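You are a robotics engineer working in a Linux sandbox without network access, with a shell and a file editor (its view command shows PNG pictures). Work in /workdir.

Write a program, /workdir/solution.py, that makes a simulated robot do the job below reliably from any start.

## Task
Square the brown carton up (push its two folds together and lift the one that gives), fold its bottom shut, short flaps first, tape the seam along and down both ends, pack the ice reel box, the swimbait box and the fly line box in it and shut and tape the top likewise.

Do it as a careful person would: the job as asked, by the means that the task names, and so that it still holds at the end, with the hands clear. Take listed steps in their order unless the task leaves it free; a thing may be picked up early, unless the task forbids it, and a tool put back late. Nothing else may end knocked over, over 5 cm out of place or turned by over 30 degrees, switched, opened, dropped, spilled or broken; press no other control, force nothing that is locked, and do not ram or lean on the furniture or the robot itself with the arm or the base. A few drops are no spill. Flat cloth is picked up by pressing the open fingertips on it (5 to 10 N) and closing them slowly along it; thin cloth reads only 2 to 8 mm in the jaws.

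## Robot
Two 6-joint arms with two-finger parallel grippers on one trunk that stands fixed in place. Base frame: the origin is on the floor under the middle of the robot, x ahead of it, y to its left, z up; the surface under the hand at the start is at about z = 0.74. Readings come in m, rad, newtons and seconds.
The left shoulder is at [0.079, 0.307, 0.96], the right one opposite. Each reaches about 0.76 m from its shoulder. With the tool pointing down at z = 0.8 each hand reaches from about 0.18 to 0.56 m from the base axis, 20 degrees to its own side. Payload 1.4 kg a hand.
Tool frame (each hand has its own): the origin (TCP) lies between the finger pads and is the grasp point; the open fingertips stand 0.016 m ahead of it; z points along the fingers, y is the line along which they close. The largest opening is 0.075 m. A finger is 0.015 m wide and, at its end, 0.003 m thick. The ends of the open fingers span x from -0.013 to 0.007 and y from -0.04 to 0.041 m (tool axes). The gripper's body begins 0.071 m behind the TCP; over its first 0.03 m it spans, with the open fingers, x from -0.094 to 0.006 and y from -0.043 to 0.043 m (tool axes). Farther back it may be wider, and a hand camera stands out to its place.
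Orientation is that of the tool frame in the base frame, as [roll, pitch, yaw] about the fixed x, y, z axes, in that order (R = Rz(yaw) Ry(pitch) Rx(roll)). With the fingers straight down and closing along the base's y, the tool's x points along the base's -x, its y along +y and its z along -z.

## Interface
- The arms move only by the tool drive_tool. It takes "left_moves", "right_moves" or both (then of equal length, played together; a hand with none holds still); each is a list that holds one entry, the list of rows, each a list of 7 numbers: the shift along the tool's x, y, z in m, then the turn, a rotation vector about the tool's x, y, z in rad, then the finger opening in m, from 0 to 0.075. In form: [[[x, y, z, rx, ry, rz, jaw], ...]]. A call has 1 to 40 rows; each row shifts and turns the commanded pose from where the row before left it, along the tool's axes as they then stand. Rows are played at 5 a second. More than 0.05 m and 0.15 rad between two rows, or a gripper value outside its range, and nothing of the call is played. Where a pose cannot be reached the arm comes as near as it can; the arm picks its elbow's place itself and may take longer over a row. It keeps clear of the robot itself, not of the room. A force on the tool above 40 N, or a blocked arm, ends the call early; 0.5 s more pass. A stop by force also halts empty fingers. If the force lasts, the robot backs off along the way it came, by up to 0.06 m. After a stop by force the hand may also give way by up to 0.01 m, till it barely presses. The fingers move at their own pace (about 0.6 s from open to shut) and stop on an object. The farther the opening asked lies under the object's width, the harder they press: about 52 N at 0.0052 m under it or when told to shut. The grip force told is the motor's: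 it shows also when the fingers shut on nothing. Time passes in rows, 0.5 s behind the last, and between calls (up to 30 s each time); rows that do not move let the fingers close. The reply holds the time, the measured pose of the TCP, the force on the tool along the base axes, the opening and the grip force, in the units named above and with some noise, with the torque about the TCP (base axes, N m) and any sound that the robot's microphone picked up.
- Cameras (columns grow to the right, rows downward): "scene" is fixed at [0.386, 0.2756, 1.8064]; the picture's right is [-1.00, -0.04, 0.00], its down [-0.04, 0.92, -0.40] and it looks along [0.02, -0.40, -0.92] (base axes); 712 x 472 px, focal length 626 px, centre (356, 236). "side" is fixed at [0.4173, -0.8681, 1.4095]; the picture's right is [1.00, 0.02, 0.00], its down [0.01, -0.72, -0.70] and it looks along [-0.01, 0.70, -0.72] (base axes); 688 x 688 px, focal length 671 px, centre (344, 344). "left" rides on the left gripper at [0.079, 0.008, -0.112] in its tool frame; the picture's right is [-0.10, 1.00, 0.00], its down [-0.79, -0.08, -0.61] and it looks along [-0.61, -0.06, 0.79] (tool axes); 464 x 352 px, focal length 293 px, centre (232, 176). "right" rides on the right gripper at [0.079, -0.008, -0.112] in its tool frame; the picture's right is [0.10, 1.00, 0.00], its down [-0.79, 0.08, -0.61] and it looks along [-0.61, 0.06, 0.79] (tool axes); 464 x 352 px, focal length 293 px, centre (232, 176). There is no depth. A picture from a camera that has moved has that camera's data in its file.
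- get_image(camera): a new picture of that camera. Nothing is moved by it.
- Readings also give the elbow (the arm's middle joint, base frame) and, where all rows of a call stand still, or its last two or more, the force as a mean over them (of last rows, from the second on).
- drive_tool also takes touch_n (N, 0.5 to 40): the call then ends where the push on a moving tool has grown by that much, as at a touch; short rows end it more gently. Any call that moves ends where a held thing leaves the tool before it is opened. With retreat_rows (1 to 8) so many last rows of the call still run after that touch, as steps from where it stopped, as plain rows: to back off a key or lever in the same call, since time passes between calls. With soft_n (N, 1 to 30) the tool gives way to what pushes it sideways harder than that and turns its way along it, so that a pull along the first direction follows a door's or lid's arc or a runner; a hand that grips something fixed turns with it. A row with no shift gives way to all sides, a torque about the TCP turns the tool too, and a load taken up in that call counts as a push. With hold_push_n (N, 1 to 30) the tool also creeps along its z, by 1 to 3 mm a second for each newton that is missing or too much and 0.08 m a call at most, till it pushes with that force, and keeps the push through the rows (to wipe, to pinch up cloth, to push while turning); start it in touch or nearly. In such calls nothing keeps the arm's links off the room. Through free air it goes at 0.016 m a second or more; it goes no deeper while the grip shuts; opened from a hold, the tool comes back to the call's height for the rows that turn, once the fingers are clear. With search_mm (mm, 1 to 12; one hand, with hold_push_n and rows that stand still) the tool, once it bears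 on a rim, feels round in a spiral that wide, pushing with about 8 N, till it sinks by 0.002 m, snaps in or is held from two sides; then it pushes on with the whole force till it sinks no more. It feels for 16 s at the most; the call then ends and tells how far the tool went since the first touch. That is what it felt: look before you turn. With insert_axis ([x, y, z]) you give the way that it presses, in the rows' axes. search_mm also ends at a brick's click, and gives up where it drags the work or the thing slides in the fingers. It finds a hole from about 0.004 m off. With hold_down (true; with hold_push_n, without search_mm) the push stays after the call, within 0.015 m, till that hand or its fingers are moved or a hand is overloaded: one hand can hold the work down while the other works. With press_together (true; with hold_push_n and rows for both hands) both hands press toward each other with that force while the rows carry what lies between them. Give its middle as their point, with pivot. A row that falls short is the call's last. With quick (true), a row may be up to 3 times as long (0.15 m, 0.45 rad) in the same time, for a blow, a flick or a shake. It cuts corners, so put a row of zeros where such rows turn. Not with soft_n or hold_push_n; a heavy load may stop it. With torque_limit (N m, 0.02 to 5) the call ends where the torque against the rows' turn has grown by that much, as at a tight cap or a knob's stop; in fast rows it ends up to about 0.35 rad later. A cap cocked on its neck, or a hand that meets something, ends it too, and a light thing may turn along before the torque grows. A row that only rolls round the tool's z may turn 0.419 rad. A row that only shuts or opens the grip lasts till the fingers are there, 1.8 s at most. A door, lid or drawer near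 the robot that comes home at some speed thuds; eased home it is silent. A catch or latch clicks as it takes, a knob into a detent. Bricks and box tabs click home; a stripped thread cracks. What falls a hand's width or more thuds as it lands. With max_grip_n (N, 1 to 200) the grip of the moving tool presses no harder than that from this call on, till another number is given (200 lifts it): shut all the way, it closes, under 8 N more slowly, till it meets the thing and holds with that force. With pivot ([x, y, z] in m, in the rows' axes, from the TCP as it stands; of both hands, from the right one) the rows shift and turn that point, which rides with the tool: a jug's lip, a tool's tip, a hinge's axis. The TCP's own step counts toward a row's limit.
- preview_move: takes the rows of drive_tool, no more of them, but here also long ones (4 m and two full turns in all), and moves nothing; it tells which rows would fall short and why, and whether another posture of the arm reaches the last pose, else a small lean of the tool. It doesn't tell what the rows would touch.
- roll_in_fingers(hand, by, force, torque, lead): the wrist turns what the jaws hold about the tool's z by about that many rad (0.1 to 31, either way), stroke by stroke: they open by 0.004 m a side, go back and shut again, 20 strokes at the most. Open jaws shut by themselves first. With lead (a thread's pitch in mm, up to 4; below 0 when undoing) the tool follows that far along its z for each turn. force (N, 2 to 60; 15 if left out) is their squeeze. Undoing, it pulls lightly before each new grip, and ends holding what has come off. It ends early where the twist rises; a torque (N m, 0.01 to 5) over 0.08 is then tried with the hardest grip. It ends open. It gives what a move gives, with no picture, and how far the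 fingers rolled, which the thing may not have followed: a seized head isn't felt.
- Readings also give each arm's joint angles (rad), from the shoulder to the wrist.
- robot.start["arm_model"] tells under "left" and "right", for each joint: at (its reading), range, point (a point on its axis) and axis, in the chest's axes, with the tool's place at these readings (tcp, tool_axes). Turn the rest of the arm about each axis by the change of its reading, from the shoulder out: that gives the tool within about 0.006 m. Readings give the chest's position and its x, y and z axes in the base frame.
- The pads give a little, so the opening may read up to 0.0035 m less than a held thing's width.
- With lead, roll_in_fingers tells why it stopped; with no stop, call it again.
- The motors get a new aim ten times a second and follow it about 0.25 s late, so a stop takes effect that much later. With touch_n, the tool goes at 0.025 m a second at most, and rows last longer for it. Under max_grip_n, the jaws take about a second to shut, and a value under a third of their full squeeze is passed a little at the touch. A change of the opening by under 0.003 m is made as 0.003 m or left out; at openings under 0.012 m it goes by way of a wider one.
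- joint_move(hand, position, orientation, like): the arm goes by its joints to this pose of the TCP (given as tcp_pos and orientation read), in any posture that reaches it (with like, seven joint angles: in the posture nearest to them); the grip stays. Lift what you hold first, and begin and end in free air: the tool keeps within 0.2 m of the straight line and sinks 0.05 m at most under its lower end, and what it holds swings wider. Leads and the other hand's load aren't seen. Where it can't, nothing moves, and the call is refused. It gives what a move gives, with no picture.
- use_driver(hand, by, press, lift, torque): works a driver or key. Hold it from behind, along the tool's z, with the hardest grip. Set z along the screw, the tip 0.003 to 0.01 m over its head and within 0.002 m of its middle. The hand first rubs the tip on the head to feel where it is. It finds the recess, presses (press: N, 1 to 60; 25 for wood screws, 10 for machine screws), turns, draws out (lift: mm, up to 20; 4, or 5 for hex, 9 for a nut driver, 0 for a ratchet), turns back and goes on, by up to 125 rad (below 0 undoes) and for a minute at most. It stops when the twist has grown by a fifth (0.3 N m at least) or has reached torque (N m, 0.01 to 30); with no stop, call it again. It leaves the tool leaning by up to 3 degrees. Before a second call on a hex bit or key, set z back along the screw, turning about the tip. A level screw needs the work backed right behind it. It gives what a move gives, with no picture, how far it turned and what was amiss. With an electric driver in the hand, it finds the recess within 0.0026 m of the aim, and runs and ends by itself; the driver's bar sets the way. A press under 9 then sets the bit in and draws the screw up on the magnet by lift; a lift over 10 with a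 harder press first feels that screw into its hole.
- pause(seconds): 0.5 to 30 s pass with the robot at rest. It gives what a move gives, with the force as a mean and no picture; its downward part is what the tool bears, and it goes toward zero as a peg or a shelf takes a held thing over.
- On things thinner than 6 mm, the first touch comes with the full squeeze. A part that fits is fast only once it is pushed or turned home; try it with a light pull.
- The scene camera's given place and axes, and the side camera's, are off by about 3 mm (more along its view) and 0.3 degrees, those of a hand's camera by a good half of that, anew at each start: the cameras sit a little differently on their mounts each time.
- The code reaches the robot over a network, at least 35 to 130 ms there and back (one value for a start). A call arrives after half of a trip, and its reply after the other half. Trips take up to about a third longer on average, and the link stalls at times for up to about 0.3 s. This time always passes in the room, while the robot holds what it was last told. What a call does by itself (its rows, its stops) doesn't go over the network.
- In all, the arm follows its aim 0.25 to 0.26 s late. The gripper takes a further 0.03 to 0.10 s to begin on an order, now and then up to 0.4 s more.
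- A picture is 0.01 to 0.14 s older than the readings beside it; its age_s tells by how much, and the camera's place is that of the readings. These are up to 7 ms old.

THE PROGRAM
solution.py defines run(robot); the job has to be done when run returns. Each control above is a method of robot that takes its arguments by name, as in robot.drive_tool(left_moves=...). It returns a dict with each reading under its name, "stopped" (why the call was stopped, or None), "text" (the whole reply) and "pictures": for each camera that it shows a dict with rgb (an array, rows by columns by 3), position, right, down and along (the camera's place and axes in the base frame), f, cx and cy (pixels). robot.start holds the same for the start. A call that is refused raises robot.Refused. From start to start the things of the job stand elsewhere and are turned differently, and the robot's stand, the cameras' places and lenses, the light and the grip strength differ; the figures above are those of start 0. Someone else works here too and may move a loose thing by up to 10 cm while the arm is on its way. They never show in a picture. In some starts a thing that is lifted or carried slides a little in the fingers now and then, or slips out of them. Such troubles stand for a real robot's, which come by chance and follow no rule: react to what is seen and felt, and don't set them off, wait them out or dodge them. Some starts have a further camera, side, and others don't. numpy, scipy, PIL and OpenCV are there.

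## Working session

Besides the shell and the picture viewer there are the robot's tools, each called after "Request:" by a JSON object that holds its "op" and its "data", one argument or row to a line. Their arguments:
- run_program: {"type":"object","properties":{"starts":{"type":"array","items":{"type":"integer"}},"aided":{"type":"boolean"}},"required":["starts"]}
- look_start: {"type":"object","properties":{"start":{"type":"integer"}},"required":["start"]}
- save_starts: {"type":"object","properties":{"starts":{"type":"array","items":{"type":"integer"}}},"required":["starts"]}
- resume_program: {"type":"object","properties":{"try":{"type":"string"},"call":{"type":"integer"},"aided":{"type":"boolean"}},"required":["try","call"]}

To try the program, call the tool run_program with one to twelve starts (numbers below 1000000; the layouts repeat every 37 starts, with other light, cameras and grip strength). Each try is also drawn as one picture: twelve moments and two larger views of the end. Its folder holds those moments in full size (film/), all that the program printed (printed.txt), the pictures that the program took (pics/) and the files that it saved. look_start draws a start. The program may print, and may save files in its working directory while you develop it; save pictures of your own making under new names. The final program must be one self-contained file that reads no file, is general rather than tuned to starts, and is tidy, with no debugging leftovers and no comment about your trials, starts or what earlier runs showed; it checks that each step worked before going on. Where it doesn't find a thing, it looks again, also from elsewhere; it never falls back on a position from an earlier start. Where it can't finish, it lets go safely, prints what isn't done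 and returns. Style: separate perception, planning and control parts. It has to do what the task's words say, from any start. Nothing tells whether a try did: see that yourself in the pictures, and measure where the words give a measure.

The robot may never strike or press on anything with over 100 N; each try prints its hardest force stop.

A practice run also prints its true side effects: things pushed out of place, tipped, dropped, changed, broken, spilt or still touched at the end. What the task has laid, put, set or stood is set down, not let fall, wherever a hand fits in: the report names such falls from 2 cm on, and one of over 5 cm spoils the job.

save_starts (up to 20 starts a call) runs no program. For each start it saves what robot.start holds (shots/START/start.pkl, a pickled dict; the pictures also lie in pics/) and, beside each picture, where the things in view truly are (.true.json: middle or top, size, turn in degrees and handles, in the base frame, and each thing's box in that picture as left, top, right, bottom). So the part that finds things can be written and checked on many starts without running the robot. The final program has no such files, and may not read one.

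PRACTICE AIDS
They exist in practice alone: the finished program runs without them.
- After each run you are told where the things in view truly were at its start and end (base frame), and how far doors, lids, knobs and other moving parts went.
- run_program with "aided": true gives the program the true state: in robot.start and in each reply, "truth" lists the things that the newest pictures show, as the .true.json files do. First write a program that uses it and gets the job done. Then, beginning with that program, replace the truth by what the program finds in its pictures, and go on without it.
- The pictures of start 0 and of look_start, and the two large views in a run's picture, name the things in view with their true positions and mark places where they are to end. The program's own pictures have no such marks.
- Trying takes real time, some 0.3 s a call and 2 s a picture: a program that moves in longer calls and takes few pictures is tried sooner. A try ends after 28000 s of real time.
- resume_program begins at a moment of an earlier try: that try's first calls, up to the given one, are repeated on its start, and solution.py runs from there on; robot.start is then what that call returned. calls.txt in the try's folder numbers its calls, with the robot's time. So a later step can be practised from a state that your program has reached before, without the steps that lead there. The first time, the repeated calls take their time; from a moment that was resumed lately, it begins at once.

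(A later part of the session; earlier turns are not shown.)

```bash
cd /workdir && ls src && cat dev/final.sh dev/mk.sh && grep -n "arm_balls" -r src && sed -n 1,140p src/25_clearance.py
```

```text
10_geometry.py
20_arm.py
22_shapes.py
25_clearance.py
30_vision.py
32_finding.py
40_scene.py
42_plan_looks.py
43_plan_flat.py
44_plan_flaps.py
45_plan_carry.py
46_plan_items.py
47_plan_gun.py
48_plan_tape.py
49_plan_places.py
60_rig.py
62_lookout.py
70_job.py
#!/bin/bash
# the clean build
cd /workdir; python3 - <<'P'
import glob
s=''.join(open(f).read() for f in sorted(glob.glob('src/*.py'))).rstrip()+'\n'
compile(s,'solution.py','exec'); open('solution.py','w').write(s)
P
#!/bin/bash
# mk.sh [KEY=value ...] : development build.  RESUME=runs/x/state_k.pkl STOP=n NO_SIDE=1 KEEP=1 EXTRA=file
cd /workdir; RESUME=; STOP=99; NO_SIDE=0; KEEP=0; EXTRA=; SPLIT=; for a in "$@"; do eval "$a"; done
{ cat src/*.py; echo "RESUME='/workdir/$RESUME';STOP_BEFORE=$STOP;NO_SIDE=$NO_SIDE;KEEP_VIEWS=$KEEP;SPLIT='$SPLIT'"; cat dev/wrap.py $EXTRA; } > solution.py; python3 -c "import ast;ast.parse(open('solution.py').read())"
src/44_plan_flaps.py:128:    body = clearance(arm_balls(hand, ways[1], 0)[:, FINGERS.stop:], [carton.hull()])
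src/44_plan_flaps.py:168:        body = arm_balls(hand, tool[score > 0], 0)[:, PALM.start:]
src/47_plan_gun.py:35:    balls = arm_balls("right", tools, GUN_OPENING)
src/46_plan_items.py:39:    balls = arm_balls(hand, tools, OPEN)
src/46_plan_items.py:115:        score = worth(hand, tools, 0, blocks, score=PER_METRE * clearance(arm_balls(hand, first, 0), box.blocks()))
src/40_scene.py:90:            balls = arm_balls(hand, moment[part], opening, load)
src/40_scene.py:141:        balls[hand] = arm_balls(hand, np.asarray(tools[hand])[:, picks[hand]], openings[hand])
src/42_plan_looks.py:16:    keep = own_room(arm_balls(hand, tools, OPEN)) > 0.04
src/42_plan_looks.py:42:    balls = arm_balls(hand, tools[order], OPEN)
src/42_plan_looks.py:57:    balls = arm_balls(hand, tools, OPEN)[:, PALM.start:]
src/42_plan_looks.py:58:    score = np.minimum(reach_margin(hand, tools), 0.3) + 5 * np.minimum(own_room(arm_balls(hand, tools, OPEN)), 0.04)
src/42_plan_looks.py:75:             for balls in (arm_balls(hand, shifted(tool, share * (ends[:, :3, 3] - tool[:3, 3])), opening, load)
src/25_clearance.py:32:def arm_balls(hand, tool, opening, load=None):
src/43_plan_flat.py:49:            palms = arm_balls(hand, shifted(tools[hand][0], -height * Z), 0)[:, PALM.start:]
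src/60_rig.py:45:        return arm_balls(hand, self.at(hand), self.gap(hand), self.load(hand))
src/60_rig.py:49:        return View(camera, picture, self.calibration, [arm_balls(h, self.at(h), self.gap(h)) for h in HANDS])
src/60_rig.py:136:            balls = arm_balls(hand, tools, opening, load)
src/60_rig.py:163:        near = spacing(arm_balls(hand, np.array(tools), OPEN, self.load(hand)), self.balls(other)).min() < 0.06
src/48_plan_tape.py:51:        balls = arm_balls("left", tools, opening)
src/48_plan_tape.py:107:        swept = arm_balls("right", tools[[0, len(tools) // 2, -1]], 0.022, self.load(grip)[::2])
src/70_job.py:402:        sunk = shifted(tool, -(clearance(arm_balls("right", tool, opening), [TABLE_BLOCK]) + 0.002) * Z)
src/45_plan_carry.py:47:            links = arm_balls(hand, ways @ grips, 0)[..., LINKS, :]
# ----------------------------------------------------------------------------------------------
# The robot's shape and its clearance. Arms are sets of balls, obstacles are blocks
# ----------------------------------------------------------------------------------------------

OPEN = 0.075
FINGER_BALLS = np.array(
    [(x, 0.002, 0.012, 0.004) for x in (-0.009, 0.001)]
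    + [(x, 0.003, -0.002, 0.005) for x in (-0.018, -0.008, 0.001)]
    + [(x, 0.005, -0.02, 0.007) for x in (-0.031, -0.016, -0.001)]
    + [(x, 0.008, -0.04, 0.009) for x in (-0.05, -0.027, -0.004)]
    + [(x, 0.011, -0.064, 0.012) for x in (-0.09, -0.062, -0.034, -0.006)])
PALM_BALLS = np.array(
    [(x, y, -0.083, 0.016) for x in (-0.082, -0.044, -0.008) for y in (-0.03, 0, 0.03)]
    + [(-0.044, 0, -0.11, 0.031), (-0.044, 0, -0.14, 0.031), (-0.085, 0, -0.11, 0.018)]
    + [(x, 0, -0.123, 0.009) for x in (0, 0.02, 0.04, 0.06)] + [(0.085, 0, -0.123, 0.018)])
LINK_RADII = vec(0.036, 0.036, 0.045, 0.04, 0.04, 0.04, 0.04, 0.05, 0.04, 0.04, 0.04, 0.05)
LIMB_ENDS = (15, 30, 39, 42, 47, 49, 55, 59)
FINGERS, PALM, LINKS, UPPER_LINK = slice(0, 30), slice(30, 47), slice(47, 59), slice(55, 59)
TABLE_BLOCK = Block(pose((0.6, 0, TABLE - 0.25)), (1.0, 2.4, 0.5))
TRUNK = [Block(pose((0, 0, 0.83)), (0.32, 0.88, 0.07)), Block(pose((-0.02, 0, 1.3)), (0.09, 0.09, 1.0))]
PLINTHS = [Block(pose(base - 0.06 * Z), (0.09, 0.09, 0.1)) for base in ARM_BASE.values()]


def with_radii(points, radii):
    return np.concatenate([points, np.broadcast_to(radii[:, None], points.shape[:-1] + (1,))], axis=-1)


def moved_balls(frame, balls):
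    return with_radii(apply(frame, balls[:, :3]), balls[:, 3])


def arm_balls(hand, tool, opening, load=None):
    """Fingers, palm, links and, last, what the hand carries."""
    finger = FINGER_BALLS + (0, opening / 2, 0, 0)
    joints, (shoulder, elbow, wrist, centre) = arm_posture(hand, tool)
    motor = centre + 0.035 * swung(Z, swung(X, Y, joints[..., 0]), joints[..., 1:4].sum(axis=-1) - np.pi / 2)
    links = [centre, motor] + [wrist + share * (elbow - wrist) for share in np.linspace(0, 1, 6)]
    links += [elbow + share * (shoulder - elbow) for share in (0.25, 0.5, 0.75, 1)]
    balls = [moved_balls(tool, np.vstack([finger, finger * (1, -1, 1, 1), PALM_BALLS])),
             with_radii(np.stack(links, axis=-2), LINK_RADII)]
    return np.concatenate(balls + ([] if load is None else [moved_balls(tool, load)]), axis=-2)


def clearance(balls, blocks):
    gaps = [(block.distance(balls[..., :3]) - balls[..., 3]).min(axis=-1) for block in blocks]
    return np.min(gaps, axis=0) if gaps else np.ones(balls.shape[:-2])


def spacing(first, second):
    """Smallest gap between two sets of balls."""
    a, b = first[..., :3], second[..., :3]
    squares = dot(a, a)[..., None] + dot(b, b)[..., None, :] - 2 * a @ np.swapaxes(b, -1, -2)
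    return (np.sqrt(np.abs(squares)) - first[..., 3, None] - second[..., None, :, 3]).min(axis=(-1, -2))


def own_room(balls):
    """How far an arm and its load stay from the robot's body and from the arm's own upper part."""
    outer = np.delete(balls, np.arange(LINKS.start, LINKS.stop), axis=-2)
    return np.min([clearance(balls, TRUNK) - 0.004, clearance(outer, PLINTHS) - 0.015,
                   spacing(outer, balls[..., UPPER_LINK, :]) - 0.02], axis=0)


def joint_line(start, end, step=0.04):
    count = int(np.ceil(np.abs((end - start) * (1, 1, 1, 0.6, 0.5, 0.4)).max() / step)) + 1
    return np.linspace(start, end, count + 1)[1:]


def shortened(line, tools_along, is_open, random, rounds=150):
    """A way by the joints with its detours cut, a few joints at a time."""
    def length(joints):
        tools = tools_along(joints)
        distance, angle = gap(tools[:-1], tools[1:])
        return np.sum(distance * (1 + 10 * np.maximum(tools[1:, 2, 3] - 1.05, 0)) + 0.1 * angle)

    for _ in range(rounds):
        first, last = np.sort(random.choice(len(line), 2, replace=False))
        part = line[first:last + 1]
        trial = part + random.choice([0, 0.4, 1], 6) * (np.linspace(part[0], part[-1], len(part)) - part)
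        if length(trial) < length(part) - 0.002 and is_open(trial):
            line[first:last + 1] = trial
    return line


def free_path(hand, start, goal, rooms, wanted=0.025, attempts=1500):
    """Tool poses along a way by the joints that keeps all of rooms(tools) over the wanted clearance, or None.

    Close to either end the way may be as tight as that end is.
    """
    def tools_along(line):
        return base @ arm_forward(hand, line)[0]

    def is_open(line):
        tools = tools_along(line)
        need = np.min([least + 0.25 * np.maximum(gap(tools, end)[0] - 0.03, -0.008)[:, None]
                       for end, least in tight], axis=0)
        ahead = dot(apply(tools, WRIST_IN_TOOL) - ARM_BASE[hand], swung(X, Y, line[:, 0]))
        return ahead.min() > 0.08 and np.all(rooms(tools) >= np.minimum(need, wanted))

    base, offsets = ARM_ERRORS[hand]
    low, high = JOINT_LOW + offsets, JOINT_HIGH + offsets
    ends = [np.clip(arm_posture(hand, inverse(base) @ tool)[0], low + 0.02, high - 0.02) for tool in (start, goal)]
    tight = [(tool, rooms(tool)) for tool in (start, goal, *map(tools_along, ends))]
    if is_open(joint_line(*ends)):
        return [*tools_along(joint_line(*ends)), goal]
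    random, trees = np.random.default_rng(0), [[[end]] for end in ends]
    for attempt in range(attempts):
        grown, other = trees[attempt % 2], trees[1 - attempt % 2]
        branch = grown[random.integers(len(grown))]
        step = random.normal(size=6) * (0.5, 0.5, 0.5, 1, 1, 1) - (0, 0.3, 0.2, 0, 0, 0)
        joints = np.clip(branch[-1] + step * random.choice([0.1, 0.3, 0.6]), low + 0.1, high - 0.1)
        if is_open(joint_line(branch[-1], joints)):
            grown.append(branch + [joints])
            for twig in sorted(other, key=lambda b: np.linalg.norm(b[-1] - joints))[:2]:
                if is_open(joint_line(joints, twig[-1])):
                    way = (grown[-1] + twig[::-1])[::1 - 2 * (attempt % 2)]
                    line = np.vstack([way[0], *map(joint_line, way, way[1:])])
                    return [*tools_along(shortened(line, tools_along, is_open, random)[1:]), goal]
    return None
```

```bash
cd /workdir; wc -l src/*.py
```

```text
   125 src/10_geometry.py
    91 src/20_arm.py
   219 src/22_shapes.py
   119 src/25_clearance.py
   206 src/30_vision.py
   355 src/32_finding.py
   161 src/40_scene.py
    80 src/42_plan_looks.py
   119 src/43_plan_flat.py
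   189 src/44_plan_flaps.py
   114 src/45_plan_carry.py
   176 src/46_plan_items.py
   140 src/47_plan_gun.py
   135 src/48_plan_tape.py
   143 src/49_plan_places.py
   190 src/60_rig.py
   235 src/62_lookout.py
   557 src/70_job.py
  3354 total
```

```bash
cd /workdir && cat src/30_vision.py
```

```text
# ----------------------------------------------------------------------------------------------
# Perception: pictures, colours and outlines
# ----------------------------------------------------------------------------------------------

# A colour is a line of (log red/green, log blue/green) values from pale to deep, with a tolerance,
# and the least and the most brightness beside that of the table.
TABLE_COLOUR, TINT_IN_CARTON = vec(-0.06, 0.045), vec(0.18, -0.25)
COLOURS = {
    "card": ((0.28, -0.40), (0.40, -0.62), 0.12, (0.2, 9)),
    "tape": ((0.47, -0.85), (0.66, -1.50), 0.15, (0.2, 9)),
    "blue": ((-0.15, 0.34), (-0.70, 0.95), 0.15, (0.12, 9)),
    "green": ((-0.36, -0.42), (-1.20, -0.95), 0.24, (0.15, 9)),
    "yellow": ((0.20, -0.90), (0.32, -2.40), 0.19, (0.2, 9)),
    "yellow in glare": ((0.03, -0.46), (0.14, -0.75), 0.11, (1.1, 9)),
    "red": ((0.75, -0.05), (1.80, -0.20), 0.28, (0.2, 9)),
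    "paper": ((0.0, -0.02), (0.14, -0.2), 0.09, (1.1, 9)),
    "table": ((-0.05, 0.03), (-0.10, 0.10), 0.06, (0.6, 1.35)),
}
HAND_VIEW_DOUBT, FIXED_VIEW_DOUBT = 0.0018, 0.003
PRINTED, ALSO = ("blue", "green", "yellow", "paper"), {"card": "tape", "yellow": "yellow in glare"}
EDGES = [(a, b) for a, b in itertools.combinations(range(8), 2) if np.abs(CORNERS[a] - CORNERS[b]).sum() == 2]


def sample(image, pixels):
    flat = pixels.reshape(-1, 2)[:, ::-1].T
    planes = image.reshape(*image.shape[:2], -1)
    values = [ndimage.map_coordinates(planes[..., k], flat, order=1, mode="nearest") for k in range(planes.shape[2])]
    return np.stack(values, axis=-1).reshape(pixels.shape[:-1] + image.shape[2:])


def camera_frame(picture):
    return pose(picture["position"], unit(np.array([picture[k] for k in ("right", "down", "along")])).T)


class View:
    """A picture with its camera's pose and a mask of the parts in which the robot is not in the way."""

    def __init__(self, camera, picture, calibration, arms):
        self.camera, self.given = camera, camera_frame(picture)
        self.frame = calibration.camera(camera, self.given)
        self.focal, self.centre = picture["f"], vec(picture["cx"], picture["cy"]) - 0.5
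        self.rgb = np.asarray(picture["rgb"], np.float32)
        self.free = np.ones(self.rgb.shape[:2], np.uint8)
        for balls in arms:
            for limb in np.split(balls, LIMB_ENDS):
                self.hide(limb)
        smooth = cv2.GaussianBlur(self.rgb, (0, 0), 0.7) + 3
        self.chroma, self.light = np.log(smooth[..., [0, 2]] / smooth[..., 1:2]), smooth.mean(axis=-1)
        self.balance()
        self.likeness, self.doubt = {}, HAND_VIEW_DOUBT if camera in HANDS else FIXED_VIEW_DOUBT

    def hide(self, balls, margin=3):
        balls = balls[self.depth(balls[:, :3]) > 0.03]
        if len(balls):
            radii = self.focal * balls[:, 3] / self.depth(balls[:, :3]) + margin
            ring = swung(X[:2], Y[:2], np.arange(12) * np.pi / 6)
            self.fill(self.free, self.project(balls[:, :3])[:, None] + radii[:, None, None] * ring, 0)

    def balance(self):
        """Take out the picture's colour cast and brightness, by the table's colour."""
        x, y = grid(np.arange(0.2, 0.8, 0.015), np.arange(-0.7, 0.5, 0.015))
        pixels = self.project(np.column_stack([x, y, np.full(len(x), TABLE)]))
        pixels = pixels[self.lookup(self.free, pixels) > 0]
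        chroma, light = sample(self.chroma, pixels), sample(self.light, pixels)
        table = (np.linalg.norm(chroma - TABLE_COLOUR, axis=-1) < 0.13) & (light > 70) & (light < 200)
        if table.sum() > 40:
            self.chroma -= np.float32(np.median(chroma[table], axis=0) - TABLE_COLOUR)
        self.light /= np.median(light[table]) if table.sum() > 40 else 125

    def like(self, colour):
        """For each pixel, from 0 to 1, how well it matches the colour. Tape and print count as what they are on."""
        if colour not in self.likeness:
            pale, deep, tolerance, (dark, bright) = map(np.float32, COLOURS[colour])
            share = np.clip(dot(self.chroma - pale, deep - pale) / dot(deep - pale, deep - pale), 0, 1)
            off = self.chroma - pale - share[..., None] * (deep - pale)
            likeness = ((self.light > dark) & (self.light < bright)) / (1 + (dot(off, off) / tolerance ** 2) ** 2)
            if colour in ALSO:
                likeness = np.maximum(likeness, self.like(ALSO[colour]))
            if colour in PRINTED:
                brush = cv2.getStructuringElement(cv2.MORPH_ELLIPSE, (9, 9))
                likeness = cv2.morphologyEx(likeness, cv2.MORPH_CLOSE, brush)
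                likeness[ndimage.binary_fill_holes(likeness > 0.4) & (likeness <= 0.4)] = 0.8
            self.likeness[colour] = likeness
        return self.likeness[colour]

    def project(self, points, frame=None):
        local = apply(inverse(self.frame if frame is None else frame), points)
        return self.centre + self.focal * local[..., :2] / np.maximum(local[..., 2:], 0.01)

    def depth(self, points):
        return (points - self.frame[:3, 3]) @ self.frame[:3, 2]

    def clear_to(self, points, blocks):
        """Which points the camera has in sight, with neither the robot nor these blocks in the way."""
        seen = (self.lookup(self.free, self.project(points)) > 0) & (self.depth(points) > 0.03)
        for block in blocks:
            seen &= ~block.hides(self.frame[:3, 3], points)
        return seen

    @staticmethod
    def lookup(image, pixels):
        column, row = np.moveaxis(np.rint(pixels).astype(int), -1, 0)
        within = (column >= 0) & (column < image.shape[1]) & (row >= 0) & (row < image.shape[0])
        return image[row * within, column * within] * within

    @staticmethod
    def fill(mask, pixels, value):
        hull = cv2.convexHull(np.int32(8 * np.clip(pixels, -3000, 3000)).reshape(-1, 2))
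        cv2.fillConvexPoly(mask, hull, value, shift=3)

    def cover(self, blocks):
        """The pixels that these blocks would cover."""
        mask = np.zeros_like(self.free)
        for block in blocks:
            if self.depth(block.corners()).max() > 0.02:
                self.fill(mask, self.project(block.corners()), 1)
        return mask


class Outline:
    """Points on the silhouette of some blocks, as one view would show it, with their outward normals."""

    def __init__(self, view, blocks, hiding=(), pitch=6):
        self.view = view
        owners, points, normals = [np.zeros(0, int)], [np.zeros((0, 3))], [np.zeros((0, 2))]
        for index, block in enumerate(blocks):
            facing = CORNERS * block.local(view.frame[:3, 3]) > block.half
            corners = view.project(block.corners())
            for a, b in EDGES:
                length = np.hypot(*(corners[b] - corners[a]))
                count = round(min(length, 600) / pitch)
                if count and facing[a][CORNERS[a] == CORNERS[b]].sum() == 1:
                    normal = (corners[b] - corners[a])[::-1] * (1, -1) / length
                    shares = (np.arange(count)[:, None] + 0.5) / count
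                    owners.append(np.full(count, index))
                    points.append((CORNERS[a] + shares * (CORNERS[b] - CORNERS[a])) * block.half)
                    normals.append(np.tile(normal * np.sign(normal @ (corners[a] - corners.mean(axis=0))), (count, 1)))
        self.owners, self.points, self.normals = map(np.concatenate, (owners, points, normals))
        places = self.places(blocks)
        pixels, covered = view.project(places), view.cover(blocks)
        keep = view.clear_to(places, hiding)
        for out in (-3, 3):
            keep &= view.lookup(view.free, pixels + out * self.normals) > 0
        for out in (2, 4):
            keep &= view.lookup(covered, pixels + out * self.normals) == 0
        self.owners, self.points, self.normals, self.pixels = (
            values[keep] for values in (self.owners, self.points, self.normals, pixels))
        self.scale = view.focal / max(view.depth(blocks[0].frame[:3, 3]), 0.1)
        self.edges, self.weights = self.pixels, np.zeros(len(self.pixels))

    def places(self, blocks):
        frames = np.array([block.frame for block in blocks])[self.owners]
        return dot(frames[:, :3, :3], self.points[:, None]) + frames[:, :3, 3]

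    def search(self, colour, within, drift=(0, 0)):
        """Find along each normal where the colour ends, within some distance of the outline as shifted by a drift."""
        self.pixels = self.pixels + np.multiply(drift, self.scale)
        if len(self.pixels):
            reach = int(np.clip(within * self.scale, 3, 40))
            steps = np.arange(-reach - 3, reach + 4)
            lines = self.pixels[:, None] + steps[:, None] * self.normals[:, None]
            likeness = sample(self.view.like(colour), lines)
            free = ndimage.minimum_filter1d(self.view.lookup(self.view.free, lines), 7, axis=1)
            drops = (free * ndimage.correlate1d(likeness, vec(1, 1, 1, 0, -1, -1, -1) / 3, axis=1))[:, 3:-3]
            best = np.argmax(drops * (1 - 0.3 * (steps[3:-3] / reach) ** 2), axis=1)
            self.weights = np.clip(2 * drops[np.arange(len(best)), best] - 0.5, 0, 1)
            self.edges = self.pixels + self.sharpened(self.sharpened(steps[3:-3][best]))[:, None] * self.normals
        return self

    def sharpened(self, offsets):
        across = offsets[:, None] + np.linspace(-2.5, 2.5, 11)
        rgb = sample(self.view.rgb, self.pixels[:, None] + across[..., None] * self.normals[:, None])
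        contrast = unit(rgb[:, :2].mean(axis=1) - rgb[:, -2:].mean(axis=1) + 1e-3)
        contrast -= 0.8 * contrast.mean(axis=1, keepdims=True)
        falls = np.maximum(-np.diff(dot(rgb, contrast[:, None]), axis=1), 1e-3) ** 2
        return dot(falls, across[:, 1:] - 0.25) / falls.sum(axis=1)

    def misses(self, blocks, frame=None):
        """How far the points lie beyond their edges, as a length on the thing."""
        return dot(self.view.project(self.places(blocks), frame) - self.edges, self.normals) / self.scale


def adjust(misses, weights, values, spread, width, linear=None):
    """Robust Gauss-Newton steps toward small weighted misses, for values that are expected near zero.

    The last values may act on the misses through a matrix instead.
    """
    base = misses(values)
    linear = np.zeros((len(base), 0)) if linear is None else linear
    count = len(values) - linear.shape[1]
    slopes = np.column_stack([(misses(values + 0.01 * step) - base) * 100 for step in np.diag(spread)[:count]]
                             + [linear * spread[count:]])
    base, change = base + linear @ values[count:], np.zeros(len(values))
    for scale in width * vec(3, 2, 1.5, 1, 1, 1):
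        trust = weights / (1 + ((base + slopes @ change) / scale) ** 2) ** 2 / width ** 2
        normal = slopes.T @ (slopes * trust[:, None]) + np.eye(len(values))
        change = -np.linalg.solve(normal, slopes.T @ (trust * base) + values / spread)
    return values + change * spread


def agreement(outlines, misses, within=0.002):
    """How many points of the outlines lie on edges in the pictures, and how many there are."""
    hits = (np.concatenate([line.weights for line in outlines]) > 0.3) & (np.abs(misses) < within)
    return hits.sum(), len(hits)
```

```bash
cd /workdir && cat src/70_job.py | sed -n 1,300p
```

```text
# ----------------------------------------------------------------------------------------------
# Control: the job, step by step
# ----------------------------------------------------------------------------------------------

class Job:
    def __init__(self, robot):
        self.scene = Scene()
        self.rig = Rig(robot, self.scene)
        self.lookout = Lookout(self.rig)
        self.squaring_place = self.squaring_worth = self.gun_home = self.taken_from = None
        self.gun_taken = self.taped = self.flap_doubted = False
        self.packed = {}

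    def steps(self):
        return [("finding the things", self.survey),
                ("making room", self.make_room),
                ("laying the carton straight", self.lay_straight),
                ("squaring the carton up", self.square_up),
                ("standing the carton bottom up", self.stand_up),
                ("folding the bottom's short flaps", self.shut_shorts),
                ("folding the bottom's long flaps", self.shut_longs),
                ("taping the bottom", self.seal),
                ("turning the carton over", self.turn_over),
                *[("packing the " + name, functools.partial(self.pack, name)) for name in PACKING],
                ("folding the top's short flaps", self.shut_shorts),
                ("folding the top's long flaps", self.shut_longs),
                ("taping the top", self.seal),
                ("putting the tape gun back", self.return_gun)]

    def achieve(self, done, act, attempts=4):
        """Act until a check is passed; after a mishap, back out and take stock before going on."""
        tried = 0
        while tried < attempts:
            try:
                if done():
                    return
                act()
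                tried += 1
            except Mishap as mishap:
                print("trying again:", mishap)
                self.recover(closely=tried > 0 or not isinstance(mishap, Moved))
                tried += 0.5 if isinstance(mishap, Moved) else 1
        if not done():
            raise Stuck("too many attempts have failed")

    def clear_hands(self):
        """Back out of the work, lay down what is held and draw the arms back."""
        rig = self.rig
        for attempt in range(4):
            with contextlib.suppress(Mishap):
                rig.withdraw()
                if attempt % 2:
                    rig.rest(*set(HANDS) - set(rig.held))
                for hand, (name, _) in list(rig.held.items()):
                    if name == GUN:
                        self.lay_gun(self.taken_from)
                    else:
                        self.set_down(hand, self.taken_from, leeway=0.01 + 0.01 * attempt)
                return rig.rest(*HANDS)
        if rig.held:
            raise Stuck("a hand cannot lay down what it holds")

    def let_go(self):
        """End with empty hands; what cannot be laid at its place is lowered onto whatever lies under it."""
        rig = self.rig
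        with contextlib.suppress(Stuck):
            return self.clear_hands()
        for hand in list(rig.held):
            with contextlib.suppress(Mishap):
                tool = rig.at(hand)
                rig.follow({hand: [shifted(tool, (TABLE - tool[2, 3]) * Z)]}, 0.03, touch_n=10)
            rig.release(hand)
            rig.set_fingers(hand, OPEN)
        with contextlib.suppress(Stuck):
            self.clear_hands()

    def recover(self, closely):
        self.clear_hands()
        views, fallen = self.lookout.views(), self.rig.fallen
        with contextlib.suppress(Mishap):
            self.lookout.relocate_carton(views, closely)
            views += self.lookout.look_over_boxes() if closely else []
            for name in [GUN, *ITEMS]:
                if name in fallen and name in ITEMS and self.lookout.sees_inside("left", name):
                    self.note_packed(name)
                elif name in fallen:
                    self.lookout.find_anew(name, views)
                    self.lookout.inspect_anew(name)
                elif name in self.scene.things:
                    self.lookout.locate(name, views)

    def approach(self, name, goals, opening=None):
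        """Bring hands to poses near a thing and look again. Gives the small shift that the new look asks for."""
        before = self.scene.things[name].frame
        for hand, goal in goals.items():
            self.rig.travel(hand, goal, opening[hand] if isinstance(opening, dict) else opening)
        views = self.lookout.views(*goals)
        now = self.lookout.locate(name, views).frame
        if name in ITEMS:
            self.lookout.check_boxes(views, but=name)
        distance, angle = gap(before, now)
        if distance > 0.015 or angle > 6 * DEG:
            raise Moved(f"the {name} is not where it was")
        return now @ inverse(before)

    def survey(self):
        self.lookout.survey()
        self.gun_home = self.scene.things[GUN].frame

    # Boxes

    def take(self, name, hand, grip):
        rig, box = self.rig, self.scene.things[name]
        tool = self.approach(name, {hand: shifted(box.frame @ grip, HOVER * Z)}, OPEN) @ box.frame @ grip
        rig.follow({hand: [shifted(tool, 0.03 * Z), tool]}, 0.08)
        rig.set_fingers(hand, 0, force=12, rows=6)
        if abs(rig.gap(hand) - width_in(box, grip) + 0.002) > 0.006:
            rig.set_fingers(hand, OPEN)
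            raise Mishap(f"the grip has missed the {name}")
        self.taken_from = rig.hold(hand, name, grip, tool)
        rig.follow({hand: [shifted(tool, 0.025 * Z)]}, 0.08)

    def transfer(self, name, goals):
        """Carry a box to one of these poses. One that is out of reach is drawn nearer, once its way is free."""
        scene = self.scene
        try:
            hand, grip, goal = plan_transfer(scene, name, goals)
        except NoWay:
            with contextlib.suppress(NoWay):
                return self.push(name, *plan_hook(scene, name))
            name, hand, grip, goal = plan_clearing(scene, name, needed_room(scene, self.squaring_place))
        self.take(name, hand, grip)
        self.set_down(hand, goal)

    def set_down(self, hand, goal, leeway=0.008):
        rig, (name, grip) = self.rig, self.rig.held[hand]
        goal = free_spot(self.scene, name, hand, grip, goal)
        rig.travel(hand, shifted(goal @ grip, HOVER * Z))
        self.lookout.check_boxes(self.lookout.views(hand), but=name)
        rig.lower(hand, [shifted(goal @ grip, -0.001 * Z)], leeway)
        rig.release(hand)
        rig.set_fingers(hand, OPEN)
        self.scene.put(at(self.scene.things[name], goal))
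        rig.follow({hand: [shifted(goal @ grip, HOVER * Z)]})
        self.lookout.locate(name, self.lookout.views(hand))

    def push(self, name, stroke, goal):
        """Move a thing toward a pose without gripping it; the gun may roll over on the way."""
        shift = self.approach(name, {stroke.hand: stroke.tools[0]}, 0)
        self.rig.play(stroke.moved(shift), speed=0.05)
        self.scene.put(at(self.scene.things[name], shift @ goal))
        if name == GUN:
            return self.lookout.inspect_anew(name)
        self.lookout.inspect(name, [stroke.hand])

    def make_room(self):
        self.squaring_place, self.squaring_worth = plan_squaring_place(self.scene.without(*ITEMS))
        self.clear_way(0.012)

    def boxes_left_first(self):
        return sorted(set(ITEMS) & set(self.scene.things), key=lambda name: -self.scene.things[name].frame[1, 3])

    def clear_way(self, leeway=0.025):
        """Set aside any box that lies where the carton is to go; someone may have moved one there."""
        scene, views = self.scene, self.lookout.views()
        for name in [GUN, *self.boxes_left_first()]:
            self.lookout.locate(name, views)
        needed = needed_room(scene, self.squaring_place)
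        for name in self.boxes_left_first():
            self.achieve(lambda: intrusion(scene.things[name], needed) < leeway,
                         lambda: self.transfer(name, parking_spots(scene, name, needed)))

    def gather_boxes(self):
        """Bring the boxes into easy reach, as far as can be, while the carton does not stand before them."""
        scene, needed = self.scene, needed_room(self.scene, self.squaring_place)
        self.clear_way()
        for name in self.boxes_left_first():
            with contextlib.suppress(Stuck):
                self.achieve(lambda: is_handy(scene, name),
                             lambda: self.transfer(name, handy_spots(scene, name, needed)), attempts=6)
        self.clear_way()

    # The flat carton

    def lay_straight(self):
        def lies_straight():
            place, enough = self.scene.carton.place(), min(0.15, 0.7 * self.squaring_worth)
            distance, angle = gap(place, self.squaring_place)
            return (distance < 0.012 and angle < 3 * DEG or squaring_worths(self.scene, place[None])[0] > enough
                    and stand_up_worth(self.scene, place) > enough)

        self.achieve(lies_straight, lambda: self.slide(lying(self.squaring_place, FLAT)), attempts=7)

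    def slide(self, goal):
        strokes, reached = plan_slide(self.scene, goal)
        shift = self.approach(CARTON, {stroke.hand: stroke.tools[0] for stroke in strokes}, 0)
        self.rig.play(*[stroke.moved(shift) for stroke in strokes], speed=0.06)
        self.scene.put(at(self.scene.carton, shift @ reached))
        self.lookout.locate(CARTON, self.lookout.views(*HANDS))

    def square_up(self):
        self.clear_way()
        self.achieve(lambda: abs(self.scene.carton.lean) < 20 * DEG, self.square, attempts=8)

    def square(self):
        if self.scene.carton.is_flat():
            self.lay_straight()
        rig, carton = self.rig, self.scene.carton
        squaring = Squaring(carton.place(), carton.lean + SHUT)
        self.approach(CARTON, squaring.beside(0.035), {"left": 0, "right": OPEN})
        squaring.place = self.scene.carton.place()
        rig.follow({hand: [squaring.beside(0.015)[hand], tool] for hand, tool in squaring.beside(-0.006).items()}, 0.05)
        squaring.levels = {hand: np.clip(apply(rig.at(hand), point)[2] - TABLE, -0.006, 0.004)
                           for hand, point in (("left", TIP), ("right", PAD_EDGE))}
        rig.play(*squaring.lift(), speed=0.05)
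        rig.follow({"right": [squaring.steady()]}, 0.04)
        rig.follow({"left": [squaring.prop(0.014, 0.01), squaring.prop(0.13, 0.13)]})
        rig.follow({"right": squaring.overbend()}, 0.04)
        rig.pause(8)
        rig.follow({"right": squaring.release()}, 0.06)
        squared, *others = opening_stages(squaring.place)
        self.scene.put(squared)
        self.lookout.inspect(CARTON, HANDS, *others)

    # Moving the carton

    def stand_up(self):
        self.clear_way()
        self.achieve(lambda: self.scene.carton.stands(), lambda: self.tip(taping_places(self.scene)), attempts=6)

    def turn_over(self):
        self.gather_boxes()
        self.scene.put(self.scene.carton.folded(range(4), SHUT).other_end())
        self.taped = False
        self.achieve(lambda: self.scene.carton.stands(), lambda: self.tip(packing_places(self.scene)), attempts=8)

    def tip(self, places):
        """Take the carton a quarter turn nearer to standing at one of these places, from where that can be done."""
        scene = self.scene
        if scene.carton.frame[2, 2] < -0.7:
            return self.squeeze_carry(*self.plan_at(rolling_places(scene), plan_lay_down, 0.025, 8 * DEG))
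        if planned_worth(plan_stand_up, scene, places) < 2 * LEAST:
            with contextlib.suppress(NoWay):
                if scene.carton.lower.min() > FOLDED:
                    self.bring_to(lying_places(scene), 0.01, 4 * DEG)
                else:
                    self.squeeze_carry(*plan_lay_down(scene)[1:])
        self.pinch_carry(*plan_stand_up(scene, places)[1:])

    def clasp(self, clasp, shift):
        self.rig.follow({clasp.hand: shift @ clasp.tools}, 0.06)
        self.rig.set_fingers(clasp.hand, clasp.shut, clasp.force, rows=5)
        if self.rig.gap(clasp.hand) < BOARD / 3:
            raise Mishap("the grip has missed the flap")

    def unclasp(self, clasp):
        self.rig.set_fingers(clasp.hand, min(max(clasp.opening, self.rig.gap(clasp.hand) + 0.02), OPEN), rows=3)

    def pinch_carry(self, hand, grip, hover, way):
        rig, carton = self.rig, self.scene.carton
        rig.make_way(hand, way @ grip)
        clasp = Clasp(hand, [carton.frame @ hover, carton.frame @ grip])
        self.clasp(clasp, self.approach(CARTON, {hand: clasp.tools[0]}, clasp.opening))
        rig.follow({hand: way[:-1] @ grip}, 0.08, 0.45)
        rig.follow({hand: way[-1:] @ grip}, 0.04)
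        self.unclasp(clasp)
        pinched = np.argmin([board.distance(apply(grip, TIP)) for board in carton.solids[1::3]])
        carried = at(carton, way[-1])
        self.scene.put(carried if carton.stands() else carried.squared(pinched))
        rig.follow({hand: [way[-1] @ hover]})
        self.lookout.inspect(CARTON, None, carried)

    def bring_to(self, places, distance=0.018, angle=6 * DEG):
        """Slide the standing carton to one of the first of these poses: by a free flap, or else by two walls."""
        scene, goals = self.scene, self.scene.carton.resting(places[:12])

        def is_there():
            scene.put(scene.carton.like(goals[0]))
            distances, angles = gap(scene.carton.frame, goals)
            return np.any((distances < distance) & (angles < angle))

        def slide():
            try:
                plan = plan_pinch(scene, goals)[1:]
            except Mishap:
                return self.slide(goals[0])
            self.pinch_carry(*plan)

        with contextlib.suppress(Stuck):
            self.achieve(is_there, slide, attempts=3)

    def plan_at(self, places, planner, *tolerances):
        """Plan work on the carton at the first of some places; if the arms are cramped there, at the best other."""
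        self.bring_to(places, *tolerances)
        if planned_worth(planner, self.scene) < 2.5 * LEAST:
            self.bring_to(best_place(self.scene, places, planner)[None], 0.008, 3 * DEG)
        return planner(self.scene)[1:]

    def squeeze_carry(self, strokes, goal):
        shift = self.approach(CARTON, {stroke.hand: stroke.tools[0] for stroke in strokes}, OPEN)
```

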